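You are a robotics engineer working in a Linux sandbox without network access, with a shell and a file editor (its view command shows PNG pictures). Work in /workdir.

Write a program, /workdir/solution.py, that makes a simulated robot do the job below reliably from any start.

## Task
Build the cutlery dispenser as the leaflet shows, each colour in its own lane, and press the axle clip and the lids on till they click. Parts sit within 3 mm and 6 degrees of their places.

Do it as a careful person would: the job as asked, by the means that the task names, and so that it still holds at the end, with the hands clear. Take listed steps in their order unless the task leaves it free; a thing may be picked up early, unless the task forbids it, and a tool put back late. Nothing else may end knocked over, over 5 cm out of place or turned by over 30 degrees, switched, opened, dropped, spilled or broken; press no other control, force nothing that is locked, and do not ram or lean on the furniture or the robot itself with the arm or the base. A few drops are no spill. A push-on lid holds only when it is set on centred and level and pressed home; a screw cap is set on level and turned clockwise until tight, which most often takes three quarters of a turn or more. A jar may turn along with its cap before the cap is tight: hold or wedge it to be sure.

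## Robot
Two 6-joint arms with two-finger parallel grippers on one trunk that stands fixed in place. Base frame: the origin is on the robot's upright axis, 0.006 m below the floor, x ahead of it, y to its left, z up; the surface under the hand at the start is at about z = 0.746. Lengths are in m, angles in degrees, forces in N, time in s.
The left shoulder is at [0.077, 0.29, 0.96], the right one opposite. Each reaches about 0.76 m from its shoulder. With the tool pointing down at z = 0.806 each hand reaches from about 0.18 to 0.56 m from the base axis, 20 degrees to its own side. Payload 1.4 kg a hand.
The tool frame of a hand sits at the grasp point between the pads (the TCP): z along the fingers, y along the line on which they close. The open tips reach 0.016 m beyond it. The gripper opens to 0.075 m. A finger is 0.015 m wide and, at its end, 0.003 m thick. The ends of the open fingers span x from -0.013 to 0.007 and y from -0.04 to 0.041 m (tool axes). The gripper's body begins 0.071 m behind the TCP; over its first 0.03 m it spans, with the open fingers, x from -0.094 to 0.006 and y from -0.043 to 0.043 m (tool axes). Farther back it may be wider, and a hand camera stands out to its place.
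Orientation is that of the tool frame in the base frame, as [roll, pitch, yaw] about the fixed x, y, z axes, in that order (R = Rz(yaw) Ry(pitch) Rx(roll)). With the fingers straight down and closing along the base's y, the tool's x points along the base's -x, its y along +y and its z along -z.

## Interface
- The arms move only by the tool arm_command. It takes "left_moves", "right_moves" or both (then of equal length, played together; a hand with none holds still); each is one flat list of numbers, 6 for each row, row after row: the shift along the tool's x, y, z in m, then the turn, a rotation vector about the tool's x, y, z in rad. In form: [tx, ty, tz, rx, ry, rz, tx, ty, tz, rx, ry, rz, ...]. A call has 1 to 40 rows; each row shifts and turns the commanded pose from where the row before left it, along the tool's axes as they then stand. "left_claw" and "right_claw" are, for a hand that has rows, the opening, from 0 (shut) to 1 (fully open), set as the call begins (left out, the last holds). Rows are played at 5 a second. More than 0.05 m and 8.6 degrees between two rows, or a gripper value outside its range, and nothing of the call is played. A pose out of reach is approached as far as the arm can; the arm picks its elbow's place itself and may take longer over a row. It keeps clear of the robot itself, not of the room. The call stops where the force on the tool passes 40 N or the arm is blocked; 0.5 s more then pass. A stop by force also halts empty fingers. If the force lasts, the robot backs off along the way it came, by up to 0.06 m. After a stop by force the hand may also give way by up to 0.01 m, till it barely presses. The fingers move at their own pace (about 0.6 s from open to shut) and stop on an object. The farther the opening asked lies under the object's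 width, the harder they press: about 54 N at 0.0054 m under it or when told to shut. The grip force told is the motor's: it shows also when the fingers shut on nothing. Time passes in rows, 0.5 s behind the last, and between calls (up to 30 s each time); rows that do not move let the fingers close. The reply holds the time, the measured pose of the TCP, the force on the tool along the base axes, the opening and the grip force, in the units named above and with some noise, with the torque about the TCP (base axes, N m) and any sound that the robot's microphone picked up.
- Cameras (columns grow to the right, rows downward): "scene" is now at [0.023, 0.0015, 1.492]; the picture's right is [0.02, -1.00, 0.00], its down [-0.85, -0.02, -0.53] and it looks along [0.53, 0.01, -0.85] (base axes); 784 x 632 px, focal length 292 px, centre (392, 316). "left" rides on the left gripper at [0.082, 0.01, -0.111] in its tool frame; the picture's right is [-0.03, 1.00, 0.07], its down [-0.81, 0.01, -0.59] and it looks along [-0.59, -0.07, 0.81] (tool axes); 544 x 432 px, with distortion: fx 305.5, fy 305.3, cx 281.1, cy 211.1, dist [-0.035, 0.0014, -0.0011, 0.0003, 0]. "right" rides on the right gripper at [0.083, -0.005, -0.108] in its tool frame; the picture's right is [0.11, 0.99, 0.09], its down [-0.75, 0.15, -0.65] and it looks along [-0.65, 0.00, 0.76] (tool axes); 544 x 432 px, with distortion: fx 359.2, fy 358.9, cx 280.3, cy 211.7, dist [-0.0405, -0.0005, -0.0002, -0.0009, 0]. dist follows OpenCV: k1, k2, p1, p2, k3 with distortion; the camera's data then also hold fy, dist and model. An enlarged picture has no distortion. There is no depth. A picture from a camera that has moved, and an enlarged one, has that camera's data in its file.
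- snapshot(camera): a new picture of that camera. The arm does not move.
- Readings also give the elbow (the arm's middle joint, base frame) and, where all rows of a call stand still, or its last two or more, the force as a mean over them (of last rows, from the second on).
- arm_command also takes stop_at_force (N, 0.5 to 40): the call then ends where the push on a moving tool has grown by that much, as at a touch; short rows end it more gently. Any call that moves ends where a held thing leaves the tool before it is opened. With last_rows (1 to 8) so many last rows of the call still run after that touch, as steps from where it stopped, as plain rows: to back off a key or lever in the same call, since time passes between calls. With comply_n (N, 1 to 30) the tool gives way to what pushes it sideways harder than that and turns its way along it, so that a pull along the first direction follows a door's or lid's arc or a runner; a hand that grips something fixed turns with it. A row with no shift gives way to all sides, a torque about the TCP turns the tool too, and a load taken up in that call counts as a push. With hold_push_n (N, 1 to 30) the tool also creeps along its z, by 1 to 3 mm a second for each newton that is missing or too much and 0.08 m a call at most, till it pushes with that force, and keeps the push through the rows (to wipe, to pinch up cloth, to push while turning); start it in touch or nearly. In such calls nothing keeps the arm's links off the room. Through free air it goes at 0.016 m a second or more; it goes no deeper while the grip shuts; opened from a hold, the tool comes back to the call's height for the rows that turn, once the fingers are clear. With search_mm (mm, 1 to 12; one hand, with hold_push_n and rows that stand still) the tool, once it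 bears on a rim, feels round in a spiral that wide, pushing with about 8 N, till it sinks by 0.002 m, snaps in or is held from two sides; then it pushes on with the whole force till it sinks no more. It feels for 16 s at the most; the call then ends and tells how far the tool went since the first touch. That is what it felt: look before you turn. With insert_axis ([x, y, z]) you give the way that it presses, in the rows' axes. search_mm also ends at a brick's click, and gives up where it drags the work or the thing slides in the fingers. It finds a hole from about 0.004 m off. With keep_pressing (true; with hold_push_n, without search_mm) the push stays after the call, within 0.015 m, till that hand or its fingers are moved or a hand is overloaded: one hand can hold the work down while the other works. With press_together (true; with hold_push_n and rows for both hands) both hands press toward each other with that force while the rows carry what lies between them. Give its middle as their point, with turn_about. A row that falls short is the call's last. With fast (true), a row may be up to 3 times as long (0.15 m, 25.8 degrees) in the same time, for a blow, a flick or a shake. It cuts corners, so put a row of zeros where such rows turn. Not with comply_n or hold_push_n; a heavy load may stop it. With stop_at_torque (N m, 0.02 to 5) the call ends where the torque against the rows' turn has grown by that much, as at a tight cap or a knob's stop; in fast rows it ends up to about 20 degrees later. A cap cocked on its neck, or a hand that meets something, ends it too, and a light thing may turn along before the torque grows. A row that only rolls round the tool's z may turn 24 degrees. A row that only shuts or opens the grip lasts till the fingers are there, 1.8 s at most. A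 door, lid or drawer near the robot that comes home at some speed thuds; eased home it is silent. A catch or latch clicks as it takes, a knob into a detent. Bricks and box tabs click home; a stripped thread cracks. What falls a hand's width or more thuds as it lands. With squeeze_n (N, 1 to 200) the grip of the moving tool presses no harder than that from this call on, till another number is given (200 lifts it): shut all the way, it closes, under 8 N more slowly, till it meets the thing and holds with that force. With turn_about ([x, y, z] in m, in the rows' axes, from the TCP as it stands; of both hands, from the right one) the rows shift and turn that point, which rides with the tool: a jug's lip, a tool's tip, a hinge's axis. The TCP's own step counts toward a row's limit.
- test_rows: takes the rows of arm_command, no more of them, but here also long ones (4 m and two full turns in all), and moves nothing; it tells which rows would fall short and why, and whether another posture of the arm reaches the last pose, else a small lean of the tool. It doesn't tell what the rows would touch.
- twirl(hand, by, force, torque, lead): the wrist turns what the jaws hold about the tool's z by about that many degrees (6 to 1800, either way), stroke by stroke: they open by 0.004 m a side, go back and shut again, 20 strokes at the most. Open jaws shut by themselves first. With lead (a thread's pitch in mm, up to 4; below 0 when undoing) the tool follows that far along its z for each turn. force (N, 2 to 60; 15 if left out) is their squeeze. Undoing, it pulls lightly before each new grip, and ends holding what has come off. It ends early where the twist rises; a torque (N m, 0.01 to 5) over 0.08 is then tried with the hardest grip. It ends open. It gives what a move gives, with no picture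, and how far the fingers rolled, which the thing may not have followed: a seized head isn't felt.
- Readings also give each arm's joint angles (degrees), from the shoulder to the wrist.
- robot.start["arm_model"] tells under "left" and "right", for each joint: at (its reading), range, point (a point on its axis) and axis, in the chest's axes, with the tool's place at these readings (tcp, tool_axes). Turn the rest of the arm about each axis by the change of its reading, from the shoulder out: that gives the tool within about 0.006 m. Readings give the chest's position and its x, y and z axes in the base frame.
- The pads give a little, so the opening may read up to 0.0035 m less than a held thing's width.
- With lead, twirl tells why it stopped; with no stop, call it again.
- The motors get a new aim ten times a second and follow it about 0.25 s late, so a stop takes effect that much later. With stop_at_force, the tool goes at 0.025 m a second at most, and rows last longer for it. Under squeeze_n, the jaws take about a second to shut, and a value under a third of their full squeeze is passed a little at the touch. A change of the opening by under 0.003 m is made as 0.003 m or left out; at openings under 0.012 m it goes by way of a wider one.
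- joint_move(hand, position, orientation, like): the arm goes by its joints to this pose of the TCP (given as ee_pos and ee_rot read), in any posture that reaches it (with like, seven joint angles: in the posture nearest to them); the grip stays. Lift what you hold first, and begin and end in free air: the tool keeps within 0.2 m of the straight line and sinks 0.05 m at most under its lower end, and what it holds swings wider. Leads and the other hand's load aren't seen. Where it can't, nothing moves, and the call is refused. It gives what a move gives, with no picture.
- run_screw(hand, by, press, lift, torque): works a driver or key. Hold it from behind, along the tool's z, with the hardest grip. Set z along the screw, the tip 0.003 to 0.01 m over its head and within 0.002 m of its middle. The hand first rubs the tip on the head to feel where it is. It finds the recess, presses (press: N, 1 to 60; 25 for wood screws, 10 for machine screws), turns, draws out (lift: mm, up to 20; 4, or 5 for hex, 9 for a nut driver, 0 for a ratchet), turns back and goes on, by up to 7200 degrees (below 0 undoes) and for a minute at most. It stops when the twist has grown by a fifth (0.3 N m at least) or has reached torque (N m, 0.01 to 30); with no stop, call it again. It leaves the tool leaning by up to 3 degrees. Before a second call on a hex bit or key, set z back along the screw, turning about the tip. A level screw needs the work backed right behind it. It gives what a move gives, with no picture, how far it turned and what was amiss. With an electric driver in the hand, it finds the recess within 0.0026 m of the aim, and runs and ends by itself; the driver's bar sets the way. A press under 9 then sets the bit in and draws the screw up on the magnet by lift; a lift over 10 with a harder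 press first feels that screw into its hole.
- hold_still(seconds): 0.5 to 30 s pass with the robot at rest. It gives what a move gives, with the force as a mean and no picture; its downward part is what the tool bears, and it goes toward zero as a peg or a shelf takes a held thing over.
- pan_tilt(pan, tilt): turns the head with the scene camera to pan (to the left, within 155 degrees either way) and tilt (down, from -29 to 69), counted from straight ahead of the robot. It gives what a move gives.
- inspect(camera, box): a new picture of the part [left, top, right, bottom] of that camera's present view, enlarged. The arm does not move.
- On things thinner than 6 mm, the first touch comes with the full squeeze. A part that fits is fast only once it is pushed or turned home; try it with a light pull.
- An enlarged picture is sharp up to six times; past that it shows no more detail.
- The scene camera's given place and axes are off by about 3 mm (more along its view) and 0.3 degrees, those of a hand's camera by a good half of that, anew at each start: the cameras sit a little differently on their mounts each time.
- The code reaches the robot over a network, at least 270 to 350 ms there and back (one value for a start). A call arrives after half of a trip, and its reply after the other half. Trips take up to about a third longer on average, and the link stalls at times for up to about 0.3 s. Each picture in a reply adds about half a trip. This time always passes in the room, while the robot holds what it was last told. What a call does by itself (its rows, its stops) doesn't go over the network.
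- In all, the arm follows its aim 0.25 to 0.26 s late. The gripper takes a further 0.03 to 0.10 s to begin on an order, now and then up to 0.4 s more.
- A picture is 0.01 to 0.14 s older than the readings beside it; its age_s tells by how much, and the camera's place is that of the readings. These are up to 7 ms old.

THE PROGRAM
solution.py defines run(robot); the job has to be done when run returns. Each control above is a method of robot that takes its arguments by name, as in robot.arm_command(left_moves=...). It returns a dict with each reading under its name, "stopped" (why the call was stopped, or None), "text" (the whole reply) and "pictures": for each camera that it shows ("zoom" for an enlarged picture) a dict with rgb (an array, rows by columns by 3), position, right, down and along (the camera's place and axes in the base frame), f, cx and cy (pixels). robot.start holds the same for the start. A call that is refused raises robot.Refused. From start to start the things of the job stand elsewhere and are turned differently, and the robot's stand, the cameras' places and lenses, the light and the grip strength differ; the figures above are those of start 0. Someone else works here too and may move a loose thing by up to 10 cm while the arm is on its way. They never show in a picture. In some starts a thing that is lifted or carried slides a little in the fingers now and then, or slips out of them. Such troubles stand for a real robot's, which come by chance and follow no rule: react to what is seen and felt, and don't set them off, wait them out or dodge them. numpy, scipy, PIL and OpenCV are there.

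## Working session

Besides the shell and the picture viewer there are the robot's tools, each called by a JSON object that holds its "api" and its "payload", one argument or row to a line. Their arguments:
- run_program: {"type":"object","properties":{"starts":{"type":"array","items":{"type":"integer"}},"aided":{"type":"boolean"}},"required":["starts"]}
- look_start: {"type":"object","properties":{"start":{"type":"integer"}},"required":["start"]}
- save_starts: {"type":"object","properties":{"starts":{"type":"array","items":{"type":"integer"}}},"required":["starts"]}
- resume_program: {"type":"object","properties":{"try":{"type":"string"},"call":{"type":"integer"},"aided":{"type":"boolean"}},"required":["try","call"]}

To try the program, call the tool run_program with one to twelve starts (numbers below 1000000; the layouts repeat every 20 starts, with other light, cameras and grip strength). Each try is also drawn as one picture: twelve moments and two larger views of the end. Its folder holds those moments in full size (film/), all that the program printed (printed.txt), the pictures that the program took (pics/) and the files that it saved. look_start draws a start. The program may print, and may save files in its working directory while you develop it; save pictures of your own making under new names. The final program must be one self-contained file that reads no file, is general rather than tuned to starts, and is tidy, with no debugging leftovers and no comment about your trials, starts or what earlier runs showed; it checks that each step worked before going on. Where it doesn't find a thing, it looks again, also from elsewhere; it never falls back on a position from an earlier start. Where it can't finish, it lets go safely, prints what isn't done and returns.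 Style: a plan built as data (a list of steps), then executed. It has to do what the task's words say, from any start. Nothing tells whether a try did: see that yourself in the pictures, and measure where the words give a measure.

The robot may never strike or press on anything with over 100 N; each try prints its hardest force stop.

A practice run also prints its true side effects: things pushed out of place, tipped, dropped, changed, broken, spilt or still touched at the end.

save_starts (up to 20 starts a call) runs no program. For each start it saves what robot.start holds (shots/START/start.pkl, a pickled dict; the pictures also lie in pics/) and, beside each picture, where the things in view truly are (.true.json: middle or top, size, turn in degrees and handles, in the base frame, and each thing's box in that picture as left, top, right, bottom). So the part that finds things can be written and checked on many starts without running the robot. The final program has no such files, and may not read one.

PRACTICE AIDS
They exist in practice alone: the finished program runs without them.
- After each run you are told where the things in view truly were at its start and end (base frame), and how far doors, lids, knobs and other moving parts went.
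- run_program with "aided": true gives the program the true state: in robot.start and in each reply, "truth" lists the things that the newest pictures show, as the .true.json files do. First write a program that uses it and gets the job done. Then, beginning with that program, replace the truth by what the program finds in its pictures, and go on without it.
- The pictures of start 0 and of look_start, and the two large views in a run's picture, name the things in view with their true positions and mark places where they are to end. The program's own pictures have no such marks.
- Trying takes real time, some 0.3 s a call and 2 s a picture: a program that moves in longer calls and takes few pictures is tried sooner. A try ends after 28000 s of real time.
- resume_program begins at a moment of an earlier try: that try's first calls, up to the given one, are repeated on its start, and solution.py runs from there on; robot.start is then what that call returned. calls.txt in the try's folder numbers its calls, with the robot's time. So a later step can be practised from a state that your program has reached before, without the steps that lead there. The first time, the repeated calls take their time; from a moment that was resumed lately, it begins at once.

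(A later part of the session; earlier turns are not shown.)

View /workdir/tmp/a.png

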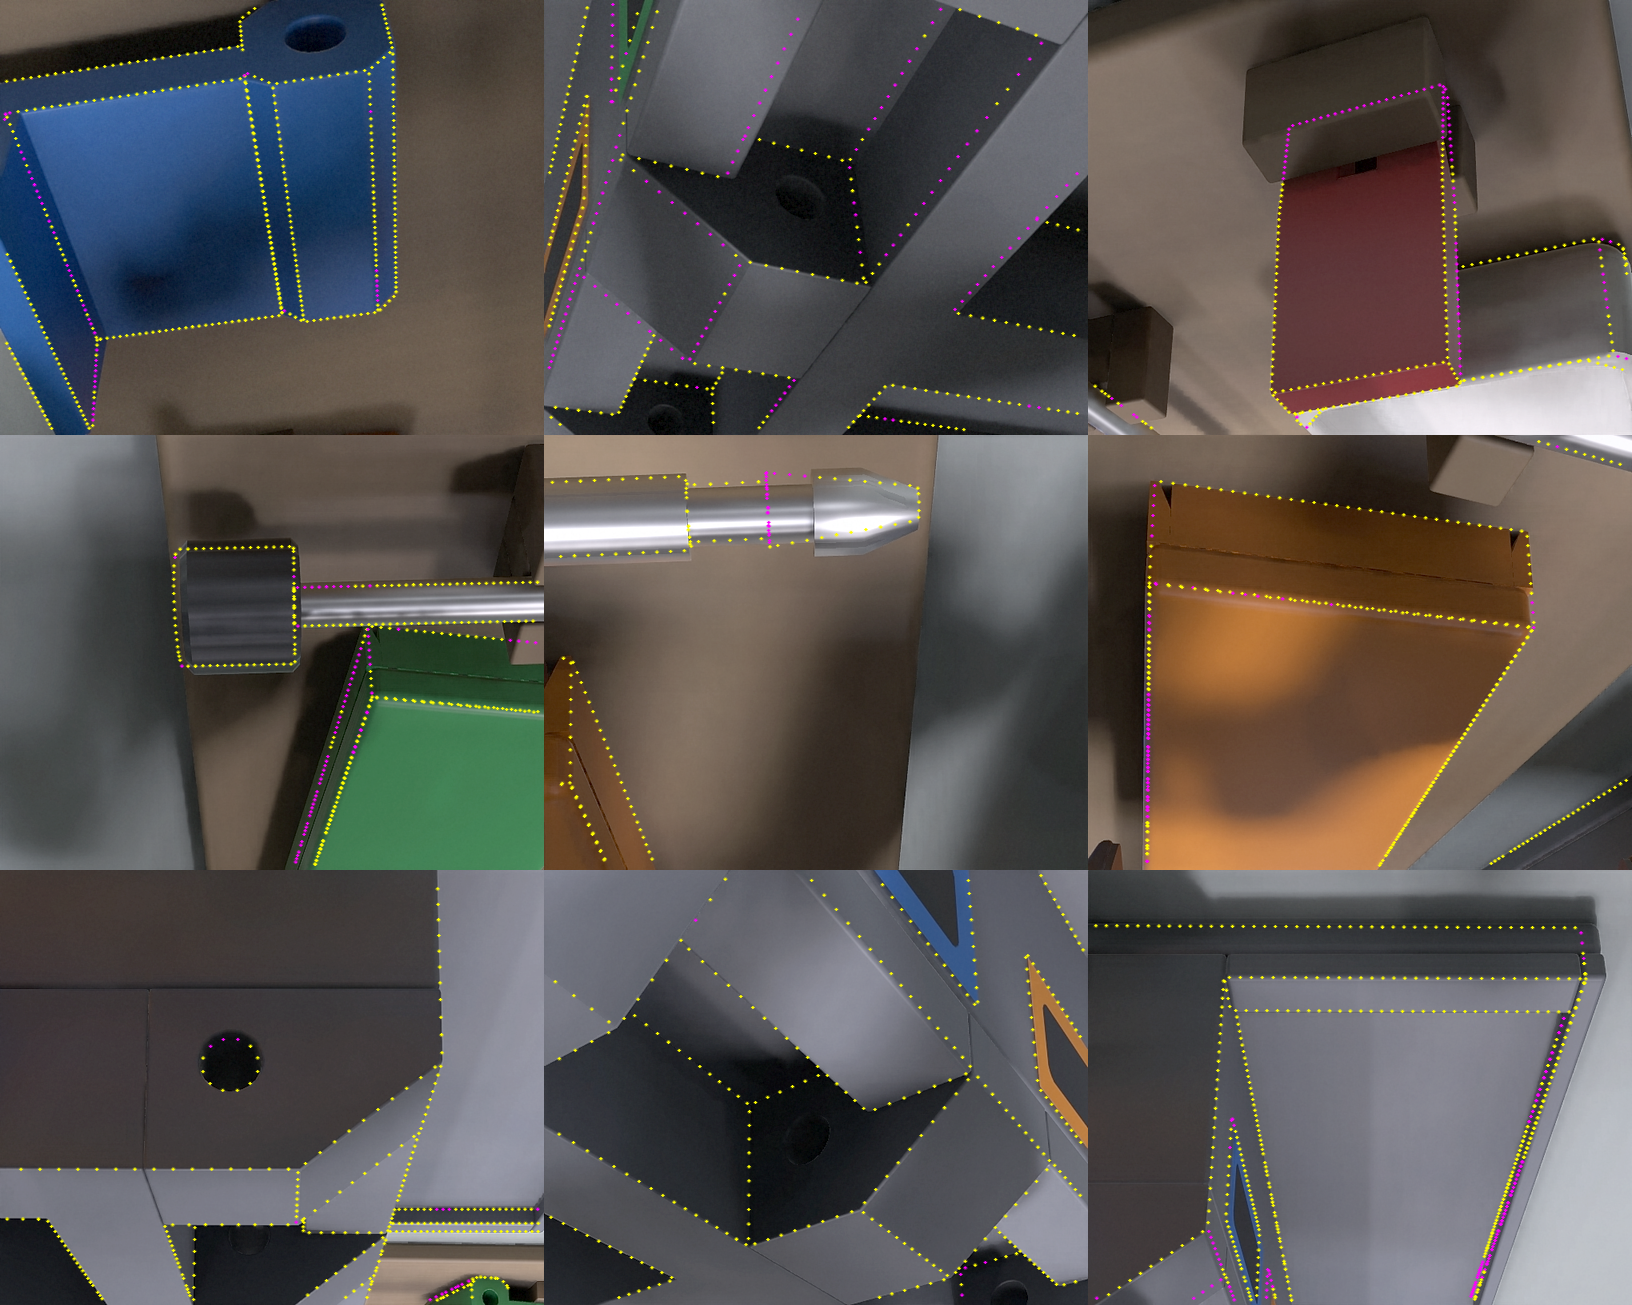

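```bash
cd /workdir && ls -la . src dev && cat src/a_geometry.py
```

```text
.:
total 44
drwxr-xr-x  9 agent agent 4096 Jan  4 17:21 .
drwxr-xr-x 22 root  root  4096 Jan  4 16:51 ..
drwxr-xr-x  2 agent agent 4096 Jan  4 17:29 dev
drwxr-xr-x  2 agent agent 4096 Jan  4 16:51 pics
drwxr-xr-x 12 agent agent 4096 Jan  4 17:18 runs
drwxr-xr-x 22 agent agent 4096 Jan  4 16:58 shots
-rw-r--r--  1 agent agent 4449 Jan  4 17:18 solution.py
drwxr-xr-x  2 agent agent 4096 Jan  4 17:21 src
drwxr-xr-x  3 agent agent 4096 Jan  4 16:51 start0
drwxr-xr-x  2 agent agent 4096 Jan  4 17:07 tmp

dev:
total 940
drwxr-xr-x 2 agent agent   4096 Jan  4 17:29 .
drwxr-xr-x 9 agent agent   4096 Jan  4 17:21 ..
-rw-r--r-- 1 agent agent    464 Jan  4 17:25 F.json
-rw-r--r-- 1 agent agent 483506 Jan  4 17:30 ba.pkl
-rw-r--r-- 1 agent agent   3333 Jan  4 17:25 ba.py
-rw-r--r-- 1 agent agent   3060 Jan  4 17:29 ba2.py
-rw-r--r-- 1 agent agent   3561 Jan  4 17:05 base.py
-rw-r--r-- 1 agent agent   1607 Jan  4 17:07 bp.py
-rw-r--r-- 1 agent agent   1725 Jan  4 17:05 e1.py
-rw-r--r-- 1 agent agent   2602 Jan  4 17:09 e2.py
-rw-r--r-- 1 agent agent    888 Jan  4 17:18 e3.py
-rw-r--r-- 1 agent agent   1113 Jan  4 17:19 fing.py
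-rw-r--r-- 1 agent agent    538 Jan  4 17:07 mont.py
-rw-r--r-- 1 agent agent 408469 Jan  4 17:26 pnp.pkl
-rw-r--r-- 1 agent agent   5537 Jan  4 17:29 shapes.py
-rw-r--r-- 1 agent agent    779 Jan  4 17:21 t1.py
-rw-r--r-- 1 agent agent   2466 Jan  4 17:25 t2.py

src:
total 28
drwxr-xr-x 2 agent agent  4096 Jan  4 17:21 .
drwxr-xr-x 9 agent agent  4096 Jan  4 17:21 ..
-rw-r--r-- 1 agent agent  7934 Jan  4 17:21 a_geometry.py
-rw-r--r-- 1 agent agent 10205 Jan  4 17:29 c_vision.py
"""Builds the cutlery dispenser: tray, levers, axle, clip, magazines, lids.

The arms' readings are off by degrees, so every move is steered by sight: the edges of solid
models of the parts are matched with the pictures, and one Kalman filter turns the matches into
the parts' poses, the kit's size and the errors of the arms and cameras.
"""
import itertools
import math
from dataclasses import dataclass

import cv2
import numpy as np
from scipy.spatial import ConvexHull
from scipy.spatial.transform import Rotation

cv2.setNumThreads(1)

MM = 0.001
DEG = math.pi / 180
UP = np.array([0.0, 0.0, 1.0])


# ---------------------------------------------------------------- poses

def unit(v):
    v = np.asarray(v, float)
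    return v / np.maximum(np.linalg.norm(v, axis=-1, keepdims=True), 1e-12)


def turn(vector):
    return cv2.Rodrigues(np.asarray(vector, float))[0]


def turn_vector(matrix):
    return Rotation.from_matrix(matrix[:3, :3]).as_rotvec()


def pose(rotation=None, position=(0, 0, 0)):
    frame = np.eye(4)
    frame[:3, 3] = position
    if rotation is not None:
        frame[:3, :3] = rotation
    return frame


def shift(x=0.0, y=0.0, z=0.0):
    return pose(None, (x, y, z))


def spin(x=0.0, y=0.0, z=0.0):
    """A turn by a rotation vector that is given in degrees."""
    return pose(turn(np.array([x, y, z]) * DEG))


def inverse(frame):
    return pose(frame[:3, :3].T, -frame[:3, :3].T @ frame[:3, 3])


def carry(frame, points):
    return np.asarray(points, float) @ frame[:3, :3].T + frame[:3, 3]


def from_axes(axes, position):
    u, _, v = np.linalg.svd(np.array(axes, float).T)
    return pose(u @ v, position)


def nudged(frame, step):
    """The frame after a shift and a turn along its own axes."""
    return frame @ pose(turn(step[3:]), step[:3])


def step_between(a, b):
    local = inverse(a) @ b
    return np.r_[local[:3, 3], turn_vector(local)]


def gap(a, b):
    """Distance and angle between two frames."""
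    step = step_between(a, b)
    return np.linalg.norm(step[:3]), np.linalg.norm(step[3:])


def twists(frame):
    """Columns: the motion in the base frame for each small step along the frame's axes."""
    rotation = frame[:3, :3]
    matrix = np.zeros((6, 6))
    matrix[:3, :3] = matrix[3:, 3:] = rotation
    matrix[:3, 3:] = np.cross(frame[:3, 3], rotation.T).T
    return matrix


def heading(frame):
    return math.degrees(math.atan2(frame[1, 0], frame[0, 0]))


# ---------------------------------------------------------------- solid models

def box(x, y, z):
    return np.array(list(itertools.product(x, y, z)), float)


def prism(profile, y):
    """A profile in x and z, drawn out along y."""
    return np.array([(px, py, pz) for px, pz in profile for py in y], float)


def ring(radius, y, x=0.0, z=0.0):
    angles = np.arange(12) * 30 * DEG
    return prism(zip(x + radius * np.cos(angles), z + radius * np.sin(angles)), [y])


def rod(*stations):
    return np.vstack([ring(radius, y) for y, radius in stations])


def rectangle(x, y, z):
    """The corners, in order, of a flat box."""
    return box(x, y, z)[[0, 1, 3, 2]]


def level(half_x, half_y, z):
    return rectangle((-half_x, half_x), (-half_y, half_y), [z])


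def rounded(half_x, half_y, cut, z):
    side = [(half_x, cut - half_y), (half_x, half_y - cut), (half_x - cut, half_y), (cut - half_x, half_y)]
    return np.array([(sign * x, sign * y, z) for sign in (1, -1) for x, y in side])


class Solid:
    """A union of convex pieces, each given by its corners in millimetres."""

    def __init__(self, pieces):
        self.pieces = [np.asarray(piece, float) * MM for piece in pieces]
        self.faces = []
        for piece in self.pieces:
            planes = ConvexHull(piece).equations
            repeated = np.triu(planes[:, :3] @ planes[:, :3].T > 1 - 1e-7, 1).any(0)
            self.faces.append(planes[~repeated])
        self.planes = np.vstack(self.faces).astype(np.float32)
        self.firsts = np.cumsum([0] + [len(faces) for faces in self.faces[:-1]])
        corners = np.vstack(self.pieces)
        self.bounds = box(*zip(corners.min(0), corners.max(0)))
        self.middle = self.bounds.mean(0)
        self.radius = np.linalg.norm(corners - self.middle, axis=1).max()

    def distance(self, points):
        """A lower bound of each point's distance from the solid; negative inside it."""
        heights = self.planes[:, :3] @ points.T.astype(np.float32) + self.planes[:, 3:]
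        return np.maximum.reduceat(heights, self.firsts).min(0)

    def hides(self, eye, points, margin):
        """For each point, whether the solid, grown by the margin, lies between it and the eye."""
        rays = eye - points
        along = np.clip(((self.middle - points) * rays).sum(1) / (rays * rays).sum(1), 0, 1)
        near = np.linalg.norm(points + along[:, None] * rays - self.middle, axis=1) < self.radius + 2 * abs(margin)
        hidden = np.zeros(len(points), bool)
        if near.any():
            heights = self.planes[:, :3] @ points[near].T.astype(np.float32) + self.planes[:, 3:] - np.float32(margin)
            rates = self.planes[:, :3] @ rays[near].T.astype(np.float32)
            rates[rates == 0] = 1e-9
            crossing = -heights / rates
            enter = np.maximum.reduceat(np.where(rates < 0, crossing, 0), self.firsts)
            leave = np.minimum.reduceat(np.where(rates > 0, crossing, 1), self.firsts)
            hidden[near] = (np.maximum(enter, 0) < np.minimum(leave, 1)).any(0)
        return hidden


class Shape(Solid):
    """A solid with sample points along its edges and along closed lines drawn on it."""

    def __init__(self, pieces, lines=(), spacing=2.0):
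        super().__init__(pieces)
        lines = [np.asarray(line, float) * MM for line in lines]
        self.corners = np.vstack(self.pieces + lines)
        self.spacing = spacing * MM
        edges, first = [], 0
        for piece, faces in zip(self.pieces, self.faces):
            on_face = np.abs(piece @ faces[:, :3].T + faces[:, 3]) < 1e-7
            for a, b in itertools.combinations(range(len(piece)), 2):
                shared = np.flatnonzero(on_face[a] & on_face[b])
                if len(shared) == 2:
                    edges.append((first + a, first + b, faces[shared, :3]))
            first += len(piece)
        for line in lines:
            edges += [(first + i, first + (i + 1) % len(line), np.zeros((2, 3))) for i in range(len(line))]
            first += len(line)
        ends = np.array([edge[:2] for edge in edges])
        spans = self.corners[ends[:, 1]] - self.corners[ends[:, 0]]
        counts = np.maximum(1, np.linalg.norm(spans, axis=1) / self.spacing).astype(int)
        edge = np.repeat(np.arange(len(edges)), counts)
        share = np.concatenate([(np.arange(count) + 0.5) / count for count in counts])
        points = self.corners[ends[edge, 0]] + share[:, None] * spans[edge]
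        tangents = unit(spans)[edge]
        normals = np.array([entry[2] for entry in edges])[edge]
        filled = self._filled_around(points, tangents, normals[:, 0])
        drawn = ~normals.any((1, 2))
        keep = drawn | ((filled < 0.9) & (np.abs(filled - 0.5) > 0.03))
        normals[filled > 0.5] = 0
        self.edge, self.ends, self.share = edge[keep], ends[edge][keep], share[keep]
        self.points, self.tangents, self.normals = points[keep], tangents[keep], normals[keep]
        self.smooth = (self.normals[:, 0] * self.normals[:, 1]).sum(1) > 0.85
        self.rank = np.arange(len(self.points)) * 0.618034 % 1

    def _filled_around(self, points, tangents, across):
        """The share of a small circle round each edge point that lies in the solid."""
        third = np.cross(tangents, across)
        angles = (np.arange(24) + 0.5) * 15 * DEG
        return np.mean([self.distance(points + 0.1 * MM * (math.cos(a) * across + math.sin(a) * third)) < 0
                        for a in angles], axis=0)
```

```bash
cd /workdir && cat src/c_vision.py && cat dev/base.py
```

```text
# ---------------------------------------------------------------- pictures

HUES = {"green": (135, 38, 0.30), "orange": (25, 17, 0.55), "blue": (213, 24, 0.45), "red": (352, 15, 0.40)}
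DIRECTIONS = 8


def ramp(values, low, high):
    return np.clip((values - low) / (high - low), 0, 1)


class View:
    """A picture without distortion, with the maps of colour and edges that are made from it."""

    def __init__(self, camera, picture):
        self.camera = camera
        self.given = from_axes([picture["right"], picture["down"], picture["along"]], picture["position"])
        self.focal = float(picture["f"])
        self.centre = np.array([picture["cx"], picture["cy"]], float) - 0.5
        self.rgb = np.ascontiguousarray(picture["rgb"], np.uint8)
        if picture.get("dist") is not None:
            lens = np.array([[self.focal, 0, self.centre[0]], [0, picture["fy"], self.centre[1]], [0, 0, 1]])
            plain = lens.copy()
            plain[1, 1] = self.focal
            self.rgb = cv2.undistort(self.rgb, lens, np.array(picture["dist"], float), None, plain)
        self.size = np.array(self.rgb.shape[1::-1])
        smooth = cv2.GaussianBlur(self.rgb.astype(np.float32), (0, 0), 0.8)
        self.tone = np.sqrt(smooth + 4)
        self.hsv = cv2.split(cv2.cvtColor(smooth, cv2.COLOR_RGB2HSV))
        self._tints = {}
        self._reaches = None

    def project(self, points):
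        """Pixels of points that are given in the camera's axes."""
        return self.focal * points[..., :2] / np.maximum(points[..., 2:], 1e-3) + self.centre

    def rays(self, pixels):
        pixels = np.asarray(pixels, float)
        return np.concatenate([(pixels - self.centre) / self.focal, np.ones(pixels.shape[:-1] + (1,))], -1)

    def shows(self, pixels, border=4):
        return ((pixels > border) & (pixels < self.size - 1 - border)).all(-1)

    def tint(self, colour):
        """How well each pixel has that colour, from 0 to 1; "plain" is none of the strong colours."""
        if colour not in self._tints:
            hue, saturation, value = self.hsv
            if colour == "plain":
                match = 1 - ramp(saturation, 0.45, 0.65) * ramp(value * saturation, 25, 45)
            else:
                middle, width, least = HUES[colour]
                off = np.abs(hue - middle)
                match = (ramp(np.minimum(off, 360 - off), width + 6, width - 4)
                         * ramp(saturation, least - 0.08, least + 0.08) * ramp(value * saturation, 6, 16))
            self._tints[colour] = match.astype(np.float32)
        return self._tints[colour]

    def reaches(self):
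        """For each of some directions, how far each pixel is from an edge that faces that way."""
        if self._reaches is None:
            dx, dy = (cv2.Sobel(self.tone, cv2.CV_32F, *order, scale=25).astype(np.int16) for order in ((1, 0), (0, 1)))
            rows, columns = np.nonzero(cv2.Canny(dx, dy, 18, 36, L2gradient=True))
            dx, dy = dx[rows, columns].astype(float), dy[rows, columns].astype(float)
            angle = np.arctan2(2 * (dx * dy).sum(1), (dx * dx - dy * dy).sum(1)) / (2 * math.pi) * DIRECTIONS
            self._reaches = np.empty((DIRECTIONS, *self.rgb.shape[:2]), np.float32)
            for index in range(DIRECTIONS):
                like = np.abs((angle - index + DIRECTIONS / 2) % DIRECTIONS - DIRECTIONS / 2) < 0.9
                blank = np.ones(self.rgb.shape[:2], np.uint8)
                blank[rows[like], columns[like]] = 0
                self._reaches[index] = cv2.distanceTransform(blank, cv2.DIST_L2, 3)
        return self._reaches


def read_at(image, pixels):
    grid = pixels.reshape(len(pixels), -1, 2).astype(np.float32)
    values = cv2.remap(image, grid, None, cv2.INTER_LINEAR, borderMode=cv2.BORDER_REPLICATE)
    return values.reshape(pixels.shape[:-1] + image.shape[2:])


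class Outline:
    """The edge points of one shape that a view should show, and how they move with the shape."""

    def __init__(self, view, eye, shape, frame, scale, colour, hidden, pitch=5.0):
        self.view, self.colour = view, colour
        to_camera = inverse(eye) @ frame
        local = carry(to_camera, shape.points * scale)
        pixels = view.project(local)
        run = view.project(local + shape.tangents @ to_camera[:3, :3].T * shape.spacing * scale) - pixels
        length = np.linalg.norm(run, axis=1)
        own_eye = carry(inverse(frame), eye[:3, 3]) / scale
        facing = np.einsum("nkj,nj->nk", shape.normals, unit(own_eye - shape.points))
        rim = facing[:, 0] * facing[:, 1] < 0
        chosen = np.flatnonzero((local[:, 2] > 0.03) & view.shows(pixels) & (shape.rank < length / pitch)
                                & (facing.max(1) >= 0) & (rim | ~shape.smooth))
        chosen = chosen[~shape.hides(own_eye, shape.points[chosen], -0.05 * MM)]
        chosen = chosen[~hidden(carry(frame, shape.points[chosen] * scale))]
        self.chosen, self.edge = chosen, shape.edge[chosen]
        self.pixels, self.along = pixels[chosen], unit(run[chosen])
        self.across = self.along[:, ::-1] * [1, -1]
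        local = local[chosen]
        self.pixel_size = local[:, 2] / view.focal
        axes = eye[:3, :3].T
        by_shift = (axes[:2] - (local[:, :2] / local[:, 2:])[:, :, None] * axes[2]) / self.pixel_size[:, None, None]
        points = carry(eye, local)
        by_scale = by_shift @ (points - frame[:3, 3])[:, :, None]
        self.motion = np.concatenate([by_shift, np.cross(points[:, None], by_shift), by_scale], axis=2)
        outward = np.einsum("nij,nj->ni", by_shift, shape.normals[chosen].sum(1) @ frame[:3, :3].T)
        self.across[(outward * self.across).sum(1) < 0] *= -1
        self.rim = rim[chosen]
        self.slope = np.einsum("ni,nij->nj", self.across, self.motion)
        self.offsets = self.strengths = None

    def __len__(self):
        return len(self.chosen)

    def find_edges(self, reach):
        """Notes the likeliest edges of the picture on a line across each point."""
        steps = np.arange(-reach - 3, reach + 4)
        line = self.pixels[:, None] + steps[:, None] * self.across[:, None]
        profile = sum(read_at(self.view.tone, line + k * self.along[:, None]) for k in (-2, 0, 2)) / 3
        contrast = np.linalg.norm(profile[:, 2:] - profile[:, :-2], axis=2)
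        before, here, after = contrast[:, 1:-3], contrast[:, 2:-2], contrast[:, 3:-1]
        strongest = cv2.dilate(contrast, np.ones((1, 7), np.uint8))[:, 2:-2]
        strength = ((here >= before) & (here > after)) * ramp(here, 0.12, 0.6) * ramp(here / (strongest + 1e-6), 0.2, 0.7)
        tint = read_at(self.view.tint(self.colour), line)
        inner, outer = tint[:, 1:-5], tint[:, 5:-1]
        strength *= 0.05 + 0.95 * np.where(self.rim[:, None], np.maximum(inner, tint[:, :-6]), np.maximum(inner, outer))
        offsets = steps[3:-3] + 0.5 * (before - after) / np.minimum(before - 2 * here + after, -1e-6)
        best = np.argsort(-strength * (1 - 0.5 * np.abs(steps[3:-3]) / reach), axis=1)[:, :4]
        self.offsets = np.clip(np.take_along_axis(offsets, best, 1), -reach - 1, reach + 1)
        self.strengths = np.take_along_axis(strength, best, 1)

    def blur(self):
        """How far, in pixels, a true edge may lie from the model's."""
        return np.hypot(0.7, 0.25 * MM / self.pixel_size)

    def match(self, expected, spread):
        """For each point: where its edge lies, and how sure it is that there is one."""
        width = np.hypot(self.blur(), spread)[:, None]
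        votes = self.strengths * np.exp(-0.5 * ((self.offsets - np.reshape(expected, (-1, 1))) / width) ** 2)
        best = votes.argmax(1)[:, None]
        vote = np.take_along_axis(votes, best, 1)[:, 0]
        return np.take_along_axis(self.offsets, best, 1)[:, 0], vote / (vote + 0.12)


def search(outlines, motions, rng):
    """The guess, in standard deviations along the motions' axes, that lays the outlines on edges."""
    view = outlines[0].view
    pixels = np.vstack([outline.pixels for outline in outlines])
    across = np.vstack([outline.across for outline in outlines])
    colours = sorted({outline.colour for outline in outlines})
    colour = np.concatenate([np.full(len(outline), colours.index(outline.colour)) for outline in outlines])
    inset = np.concatenate([outline.rim for outline in outlines])[:, None] * across * 2
    some = rng.permutation(len(pixels))[:220]
    motion = np.vstack(motions)[some].reshape(2 * len(some), -1)
    _, sizes, axes = np.linalg.svd(motion / math.sqrt(len(some)), full_matrices=False)
    axes, sizes = axes[sizes > 0.7], sizes[sizes > 0.7]
    if not len(sizes):
        return np.zeros(motion.shape[1])
    motion = (axes @ motion.T).astype(np.float32)
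    pixels, inset, colour = pixels[some].astype(np.float32) + 0.5, inset[some].astype(np.float32), colour[some]
    facing = np.rint(np.arctan2(across[some, 1], across[some, 0]) / math.pi * DIRECTIONS).astype(int) % DIRECTIONS
    reaches, tints = view.reaches(), np.stack([view.tint(name) for name in colours])
    width, height = view.size

    def look_up(maps, layer, at):
        column = np.clip(at[..., 0].astype(np.int32), 0, width - 1)
        row = np.clip(at[..., 1].astype(np.int32), 0, height - 1)
        return maps.ravel()[(layer * height + row) * width + column]

    def cost(guesses, slack):
        at = pixels + (guesses.astype(np.float32) @ motion).reshape(len(guesses), -1, 2)
        miss = np.minimum(look_up(reaches, facing, at) / slack, 1) + 0.5 * (1 - look_up(tints, colour, at - inset))
        return miss.mean(1) + 0.004 * (guesses ** 2).sum(1)

    count = int(np.clip(120 * sizes[0], 300, 3000))
    guesses = np.vstack([np.zeros(len(sizes)), rng.normal(size=(count, len(sizes))) * rng.uniform(0.4, 1.4, (count, 1))])
    stride = max(0.3 * sizes[0], 2.0)
    while True:
        best = guesses[np.argsort(cost(guesses, 2.5 + 1.5 * stride))[:30]]
        if stride < 0.6:
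            return best[0] @ axes
        noise = rng.normal(size=(450, len(sizes))) * np.minimum(stride / sizes, 0.6) * rng.uniform(0.2, 1, (450, 1))
        guesses = np.vstack([best, np.repeat(best, 15, axis=0) + noise])
        stride *= 0.75
import pickle, time, math
import numpy as np, cv2
from scipy.spatial.transform import Rotation
def rot(v): return cv2.Rodrigues(np.asarray(v,float))[0]
def rotvec(R): return Rotation.from_matrix(R).as_rotvec()
def pose(R=None,p=(0,0,0)):
    T=np.eye(4); T[:3,3]=p
    if R is not None: T[:3,:3]=R
    return T
def inv(T): return pose(T[:3,:3].T,-T[:3,:3].T@T[:3,3])
def rx(d): return rot([math.radians(d),0,0])
def ry(d): return rot([0,math.radians(d),0])
def rz(d): return rot([0,0,math.radians(d)])
def unit(v): v=np.asarray(v,float); return v/np.linalg.norm(v)
DOWN=np.diag([-1.,1,-1])
def tool(p,yaw=0,tilt=0,side=0): return pose(rz(yaw)@rx(side)@ry(-tilt)@DOWN,p)
class Chain:
    def __init__(s,start,side):
        m=start['arm_model'][side]
        s.idx=[i for i,a in enumerate(m['axis']) if np.linalg.norm(a)>.5]
        c=np.array(start['chest position'])
        s.q0=np.radians(m['at'])[s.idx]; s.lim=np.radians(m['range'])[s.idx]
        s.pt=np.array(m['point'])[s.idx]+c; s.ax=np.array([unit(m['axis'][i]) for i in s.idx])
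        u,_,v=np.linalg.svd(np.array(m['tool_axes']).T)
        s.T0=pose(u@v,np.array(m['tcp'])+c)
    def fk(s,q,jac=False):
        R=np.eye(3); t=np.zeros(3); A=[];P=[]
        for a,p,d in zip(s.ax,s.pt,q-s.q0):
            A.append(R@a);P.append(R@p+t)
            r=rot(a*d); t=t+R@(p-r@p); R=R@r
        T=pose(R,t)@s.T0
        if not jac: return T
        A=np.array(A);P=np.array(P)
        return T,np.vstack([np.cross(A,T[:3,3]-P).T,A.T]),P
    def ik(s,T,q,n=40):
        q=q.copy()
        for _ in range(n):
            C,J,_=s.fk(q,True)
            e=np.r_[T[:3,3]-C[:3,3],.2*rotvec(T[:3,:3]@C[:3,:3].T)]
            if np.linalg.norm(e)<1e-6: break
            J[3:]*=.2
            d=np.linalg.solve(J.T@J+1e-5*np.eye(6),J.T@e)
            q=q+d*min(1,.4/np.abs(d).max())
            q=np.clip(q,s.lim[:,0],s.lim[:,1]); q[2]=max(q[2],math.radians(20))
        return q,np.linalg.norm(e)
def read_pose(r,side): return pose(Rotation.from_euler('xyz',r[side+'_ee_rot'],degrees=True).as_matrix(),r[side+'_ee_pos'])
class Arm:
    def __init__(s,robot,side):
        s.robot=robot;s.side=side;s.ch=Chain(robot.start,side); s.upd(robot.start); s.qc=s.q.copy(); s.C=s.ch.fk(s.qc)
    def upd(s,r):
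        s.r=r; s.T=read_pose(r,s.side); s.qr=np.radians(r[s.side+'_joint angles'])[s.ch.idx]
        s.q,_=s.ch.ik(s.T,s.qr)
    def play(s,Ts,claw=None,**k):
        for i in range(0,len(Ts),40):
            rows=[]
            for T in Ts[i:i+40]:
                D=inv(s.C)@T; rows+=list(D[:3,3])+list(rotvec(D[:3,:3])); s.C=T
            a={s.side+'_moves':[float(x) for x in rows]}
            if claw is not None:a[s.side+'_claw']=claw
            r=s.robot.arm_command(**a,**k); s.upd(r)
            if r['stopped']: print('STOP',r['stopped']); break
        s.qc,_=s.ch.ik(s.C,s.q)
        return r
    def jmove(s,T,hold=2,**k):
        q,e=s.ch.ik(T,s.qc)
        if e>1e-3: print('unreach',e,np.degrees(q).round())
        n=int(max(np.abs(q-s.qc).sum()/.14,np.linalg.norm(T[:3,3]-s.C[:3,3])/.03))+1
        return s.play([s.ch.fk(s.qc+(q-s.qc)*min(1,(i+1)/n)) for i in range(n+hold)],**k)
    def line(s,T,step=.02,hold=0,**k):
        v=rotvec(s.C[:3,:3].T@T[:3,:3]); d=T[:3,3]-s.C[:3,3]
        n=int(max(np.linalg.norm(v)/(step*4),np.linalg.norm(d)/step))+1
        return s.play([pose(s.C[:3,:3]@rot(v*u),s.C[:3,3]+d*u) for u in np.minimum(1,np.arange(1,n+1+hold)/n)],**k)
def cam_pose(p): 
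    u,_,v=np.linalg.svd(np.array([p['right'],p['down'],p['along']]).T); return pose(u@v,p['position'])
```

```bash
cd /workdir && cat dev/shapes.py && cat dev/ba.py
```

```text
import os
os.environ['OPENBLAS_NUM_THREADS']='1'
exec(open('/workdir/src/a_geometry.py').read()); exec(open('/workdir/src/c_vision.py').read())
import pickle,glob,time,json
P0=dict(
 stand=dict(front=-34,back=200,w=105,top=79,deck=57,pf=14.3,pb=194.2,pw=22.8,pitch=66.3,sw=20.8,bx=-18,bz=66,shx=-19,shz=65,hx=-9.5,hz=66.5,hr=3.7,
            lx0=-22,lx1=4,ly=124,lz0=42,lz1=56,tf=-100,tfi=-97,tw=96.7,tz0=6,tz1=13,fw=23.5,fz0=35,fz1=54,z0=0),
 lever=dict(w=20,r=9,c=4,x0=-43,x1=-37,z0=-1,z1=4.99,z2=25),
 magazine=dict(l=88,w=22,h=110,fz=7,ft=2,wall=2,wx=45,wz0=25,wz1=90),
 lid=dict(l=91,w=25,h=16,b=1.2,zs=10,fl=.01),
 tray=dict(l=95,w=29,h=22,c=5,wall=3,ci=4,t=1),
 axle=dict(k=-17,kr=9,r=3,g0=210,g1=218.5,gr=2,t0=221.5,t1=226,tr=1.2),
 clip=dict(w=11,t=3,h=42,zs=14,tb=1.5))
def parts(kind,p):
    g=type('P',(),p)
    if kind=='stand':
        lanes=[g.pitch,0,-g.pitch]
        def between(h): 
            e=[-g.w]+[y+s*h for y in lanes[::-1] for s in(-1,1)]+[g.w]; return list(zip(e[::2],e[1::2]))
        W=(-g.w,g.w)
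        S=[box((g.front,g.back),W,(g.z0,g.deck)),box((0,g.pf),W,(g.deck,g.top)),box((g.pb,g.back),W,(g.deck,g.top))]
        S+=[box((g.pf,g.pb),y,(g.deck,g.top)) for y in between(g.pw)]
        S+=[prism([(0,g.deck),(0,g.top),(g.bx,g.top),(g.front,g.bz),(g.front,g.deck)],y) for y in between(g.sw)]
        S+=[box((g.front,g.shx),(y-g.sw,y+g.sw),(g.deck,g.shz)) for y in lanes]
        S+=[box((g.lx0,g.lx1),(g.w,g.ly),(g.lz0,g.lz1)),box((g.tf,g.front),W,(g.z0,g.tz0)),box((g.tf,g.tfi),W,(g.tz0,g.tz1))]
        S+=[box((g.tfi,g.front),(s*g.tw,s*g.w),(g.tz0,g.tz1)) for s in(-1,1)]
        L=[rectangle([g.front],(y-g.fw,y+g.fw),(g.fz0,g.fz1)) for y in lanes]+[ring(g.hr,y,g.hx,g.hz) for y in W]
        return S,L,2
    if kind=='lever':
        r,c=g.r,g.r-g.c;W=(-g.w,g.w)
        return [prism([(r,c),(c,r),(-c,r),(-r,c),(-r,-c),(-c,-r),(c,-r),(r,-c)],W),box((g.x1,-r),W,(g.z0,g.z1)),box((g.x0,g.x1),W,(g.z0,g.z2))],[],1
    if kind=='magazine':
        return [np.vstack([level(g.l-g.ft,g.w-g.ft,0),level(g.l,g.w,g.fz),level(g.l,g.w,g.h)])],[level(g.l-g.wall,g.w-g.wall,g.h)]+[rectangle((-g.wx,g.wx),[y],(g.wz0,g.wz1)) for y in(-g.w,g.w)],2
    if kind=='lid':
        return [np.vstack([level(g.l,g.w,0),level(g.l,g.w,g.h-g.b),level(g.l-g.b,g.w-g.b,g.h)])],[],1.5
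    if kind=='tray':
        return [np.vstack([rounded(g.w-g.t,g.l-g.t,g.c,0),rounded(g.w,g.l,g.c,g.h)])],[rounded(g.w-g.wall,g.l-g.wall,g.ci,g.h)],1.5
    if kind=='axle':
        return [rod((g.k,g.kr),(0,g.kr)),rod((0,g.r),(g.g0,g.r)),rod((g.g0,g.gr),(g.g1,g.gr)),rod((g.g1,g.r),(g.t0,g.r),(g.t1,g.tr))],[],1
    if kind=='clip':
        return [np.vstack([level(g.w,g.tb,0),level(g.w,g.t,g.zs),level(g.w,g.t,g.h)])],[],1
def build(P,deriv=False):
    out={}
    for k,p in P.items():
        s=Shape(*parts(k,p)); out[k]=s
        if deriv:
            D=[]
            for n in p:
                S,L,_=parts(k,{**p,n:p[n]+1}); d=np.vstack(S+L)*MM-s.corners
                D.append(d[s.ends[:,0]]*(1-s.share[:,None])+d[s.ends[:,1]]*s.share[:,None])
            s.D=np.stack(D,-1)
    return out
def truth_bodies(tr):
    B={}
    s=np.mean([tr['dispenser stand']['size'][1]/.3,tr['dispenser stand']['size'][0]/.229,tr['lever axle']['size'][2]/.243])
    for n,t in tr.items():
        c=np.array(t['centre']); w=n.split(); y=t['yaw']+90; col=w[0] if w[0] in HUES else 'plain'
        y2=(y+90)%180-90
        if w[-1]=='stand': k,T='stand',shift(*c)@spin(z=y)@shift(*(-s*MM*np.array([50,9.5,39.5])))
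        elif w[-1]=='lever': k,T='lever',shift(*c)@spin(z=y)@shift(*(-s*MM*np.array([-17,0,8])))
        elif w[-1]=='axle': k,T='axle',shift(*c)@spin(z=(t['yaw']+90)%180-90)@shift(0,-s*.1045,0)
        elif w[-1] in('magazine','lid','tray','clip'): k,T=w[-1],shift(*c)@spin(z=y2)@shift(z=-t['size'][2]/2)
        else: continue
        B[n]=dict(kind=k,T=T,col='red' if k=='clip' else col)
    return B,s
def draw(view,outs,z=1):
    im=(255*(view.rgb[...,::-1]/255.)**.7).astype('uint8'); im=cv2.resize(im,None,fx=z,fy=z,interpolation=cv2.INTER_CUBIC)
    for o in outs:
        w=o.match(0,0)[1] if o.offsets is not None else np.ones(len(o))
        for u,k in zip(o.pixels,w): cv2.circle(im,tuple(np.rint(((u+.5)*z-.5)*8).astype(int).tolist()),8,(0,255,255) if k>.5 else (255,0,255),-1,cv2.LINE_AA,3)
    return im
def outlines(view,eye,B,s,SH,extra=None,pitch=5):
    out={}
    for n,b in B.items():
        def hidden(p):
            h=np.zeros(len(p),bool) if extra is None else extra(p)
            for m,o in B.items():
                if m!=n and len(p):
                    I=inverse(o['T']); h|=SH[o['kind']].hides(carry(I,eye[:3,3])/s,carry(I,p)/s,0)
            return h
        o=Outline(view,eye,SH[b['kind']],b['T'],s,b['col'],hidden,pitch)
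        if len(o)>5: out[n]=o
    return out
F0=dict(xa=-5,xb=5.5,xc=6.3,zc=10,xm=6.3,zm=-11,xd=6.3,zb=-63,xe=-80,xf=-33,xg=-12,t0=2.8,t1=3.5,tm=7.5,tb=29,o1=0.05,om=.5,ob=2.5)
_parts=parts
def parts(kind,p):
    if kind not in('f+','f-'): return _parts(kind,p)
    g=type('P',(),p); sg=1 if kind=='f+' else -1
    def sec(x0,x1,t,o,z): return np.array([(x0,sg*o,z),(x1,sg*o,z),(x1,sg*t,z),(x0,sg*t,z)])
    a,b,c,d=sec(g.xa,g.xb,g.t0,0,16),sec(g.xg,g.xc,g.t1,g.o1,g.zc),sec(g.xf,g.xm,g.tm,g.om,g.zm),sec(g.xe,g.xd,g.tb,g.ob,g.zb)
    return [np.vstack([a,b]),np.vstack([b,c]),np.vstack([c,d])],[],1
BODY=Solid([box((-94,9),(-75,75),(-100,-58))])
def read_pose(r,side): return pose(Rotation.from_euler('xyz',r[side+'_ee_rot'],degrees=True).as_matrix(),r[side+'_ee_pos'])
from shapes import *; from mont import mont
import sys
sys.path.insert(0,'.')
from base import Chain
F=json.load(open('F.json')); FS=build({'f+':F,'f-':F})
rng=np.random.default_rng(0)
def handmask(g,eye):
    if 'X' not in g: return None
    I=g['X']@inverse(eye); e=g['X'][:3,3]
    def f(p):
        p=carry(I,p)
        return BODY.hides(e,p,0)|FS['f+'].hides(e-[0,.0375,0],p-[0,.0375,0],.003)|FS['f-'].hides(e+[0,.0375,0],p+[0,.0375,0],.003)
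    return f
def load():
    S=[]
    for f in sorted(glob.glob('../runs/00[78]*/z.pkl')):
        Z=pickle.load(open(f,'rb')); B,s=truth_bodies(Z['truth'])
        V=[dict(pic=p,cam='scene') for p in Z['zooms']]
        V+=[dict(pic=v['pic'],cam=v['side'],q=v['q'],qc=v['qc'],r=v['r']) for v in Z['views']]
        if '007' in f:
            for k,v in pickle.load(open('../runs/005_start3/z.pkl','rb')).items():
                sd='left' if k in('lever','lever2','slot','ledge') else 'right'
                q=np.radians(v['r'][sd+'_joint angles'])[[0,1,3,4,5,6]]
                V+=[dict(pic=v[w],cam=sd,q=q,r=v['r'],extra=w) for w in('full','zoom')]
        S.append(dict(B=B,s=s,V=V,start=Z['start']))
    return S
def pnp(v,g,eye,B,s,SH,L):
    O=outlines(v,eye,B,s,SH,handmask(g,eye))
    if not O: return eye,0,0
    d=L@search(list(O.values()),[o.motion[...,:6]@(-twists(eye)@L) for o in O.values()],rng)
    eye=nudged(eye,d)
    for spread in (4,2,1):
        O=outlines(v,eye,B,s,SH,handmask(g,eye)); H=np.diag(1/np.r_[[.005]*3,[.03]*3]**2); b=np.zeros(6);cs=[]
        if not O: return eye,0,0
        for o in O.values():
            o.find_edges(3+2*spread); t,c=o.match(0,spread); cs.append(c); c=c/np.hypot(o.blur(),spread)**2*.1; J=-o.slope[:,:6]@twists(eye)
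            H+=J.T@(J*c[:,None]); b+=J.T@(c*t)
        eye=nudged(eye,np.linalg.solve(H,b))
    cs=np.concatenate(cs)
    return eye,cs.mean(),len(cs)
if __name__=='__main__':
    S=load(); SH=build(P0)
    for st in S:
        B,s=st['B'],st['s']; sc=[]
        for sd in ('scene','left','right'):
            if sd!='scene':
                ch=Chain(st['start'],sd); Hq=np.eye(6)/(1.5*DEG)**2; bq=np.zeros(6)
            for rep in range(2):
              for g in st['V']:
                if g['cam']!=sd or (rep and g['score']>.6): continue
                v=View(sd,g['pic'])
                if sd=='scene': g['eye'],g['score'],n=pnp(v,g,v.given,B,s,SH,np.diag([.004]*3+[.4*DEG]*3)); continue
                g['X']=inverse(read_pose(g['r'],sd))@v.given
                if g.get('extra')=='zoom': g['eye'],g['score']=last['eye'],last['score']; continue
                C=np.linalg.inv(Hq); dq=C@bq
                T,J,_=ch.fk(g['q']+dq,True); eye=T@g['X']; J[:3]-=np.cross(J[3:].T,T[:3,3]).T; A=np.linalg.solve(twists(eye),J)
                R=A@A.T*(.6*DEG)**2+np.diag([.002]*3+[.3*DEG]*3)**2
                g['eye'],g['score'],n=pnp(v,g,eye,B,s,SH,np.linalg.cholesky(A@C@A.T+R)); last=g
                if n<100: g['score']=0
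                if g['score']>.6:
                    W=np.linalg.inv(R); Hq+=A.T@W@A; bq+=A.T@W@(step_between(eye,g['eye'])+A@dq)
            if sd!='scene': print(sd,(np.linalg.solve(Hq,bq)/DEG).round(1),' '.join('%d'%(100*g['score']) for g in st['V'] if g['cam']==sd))
    pickle.dump([[{k:g[k] for k in g if k!='pic'} for g in st['V']] for st in S],open('pnp.pkl','wb'))
```

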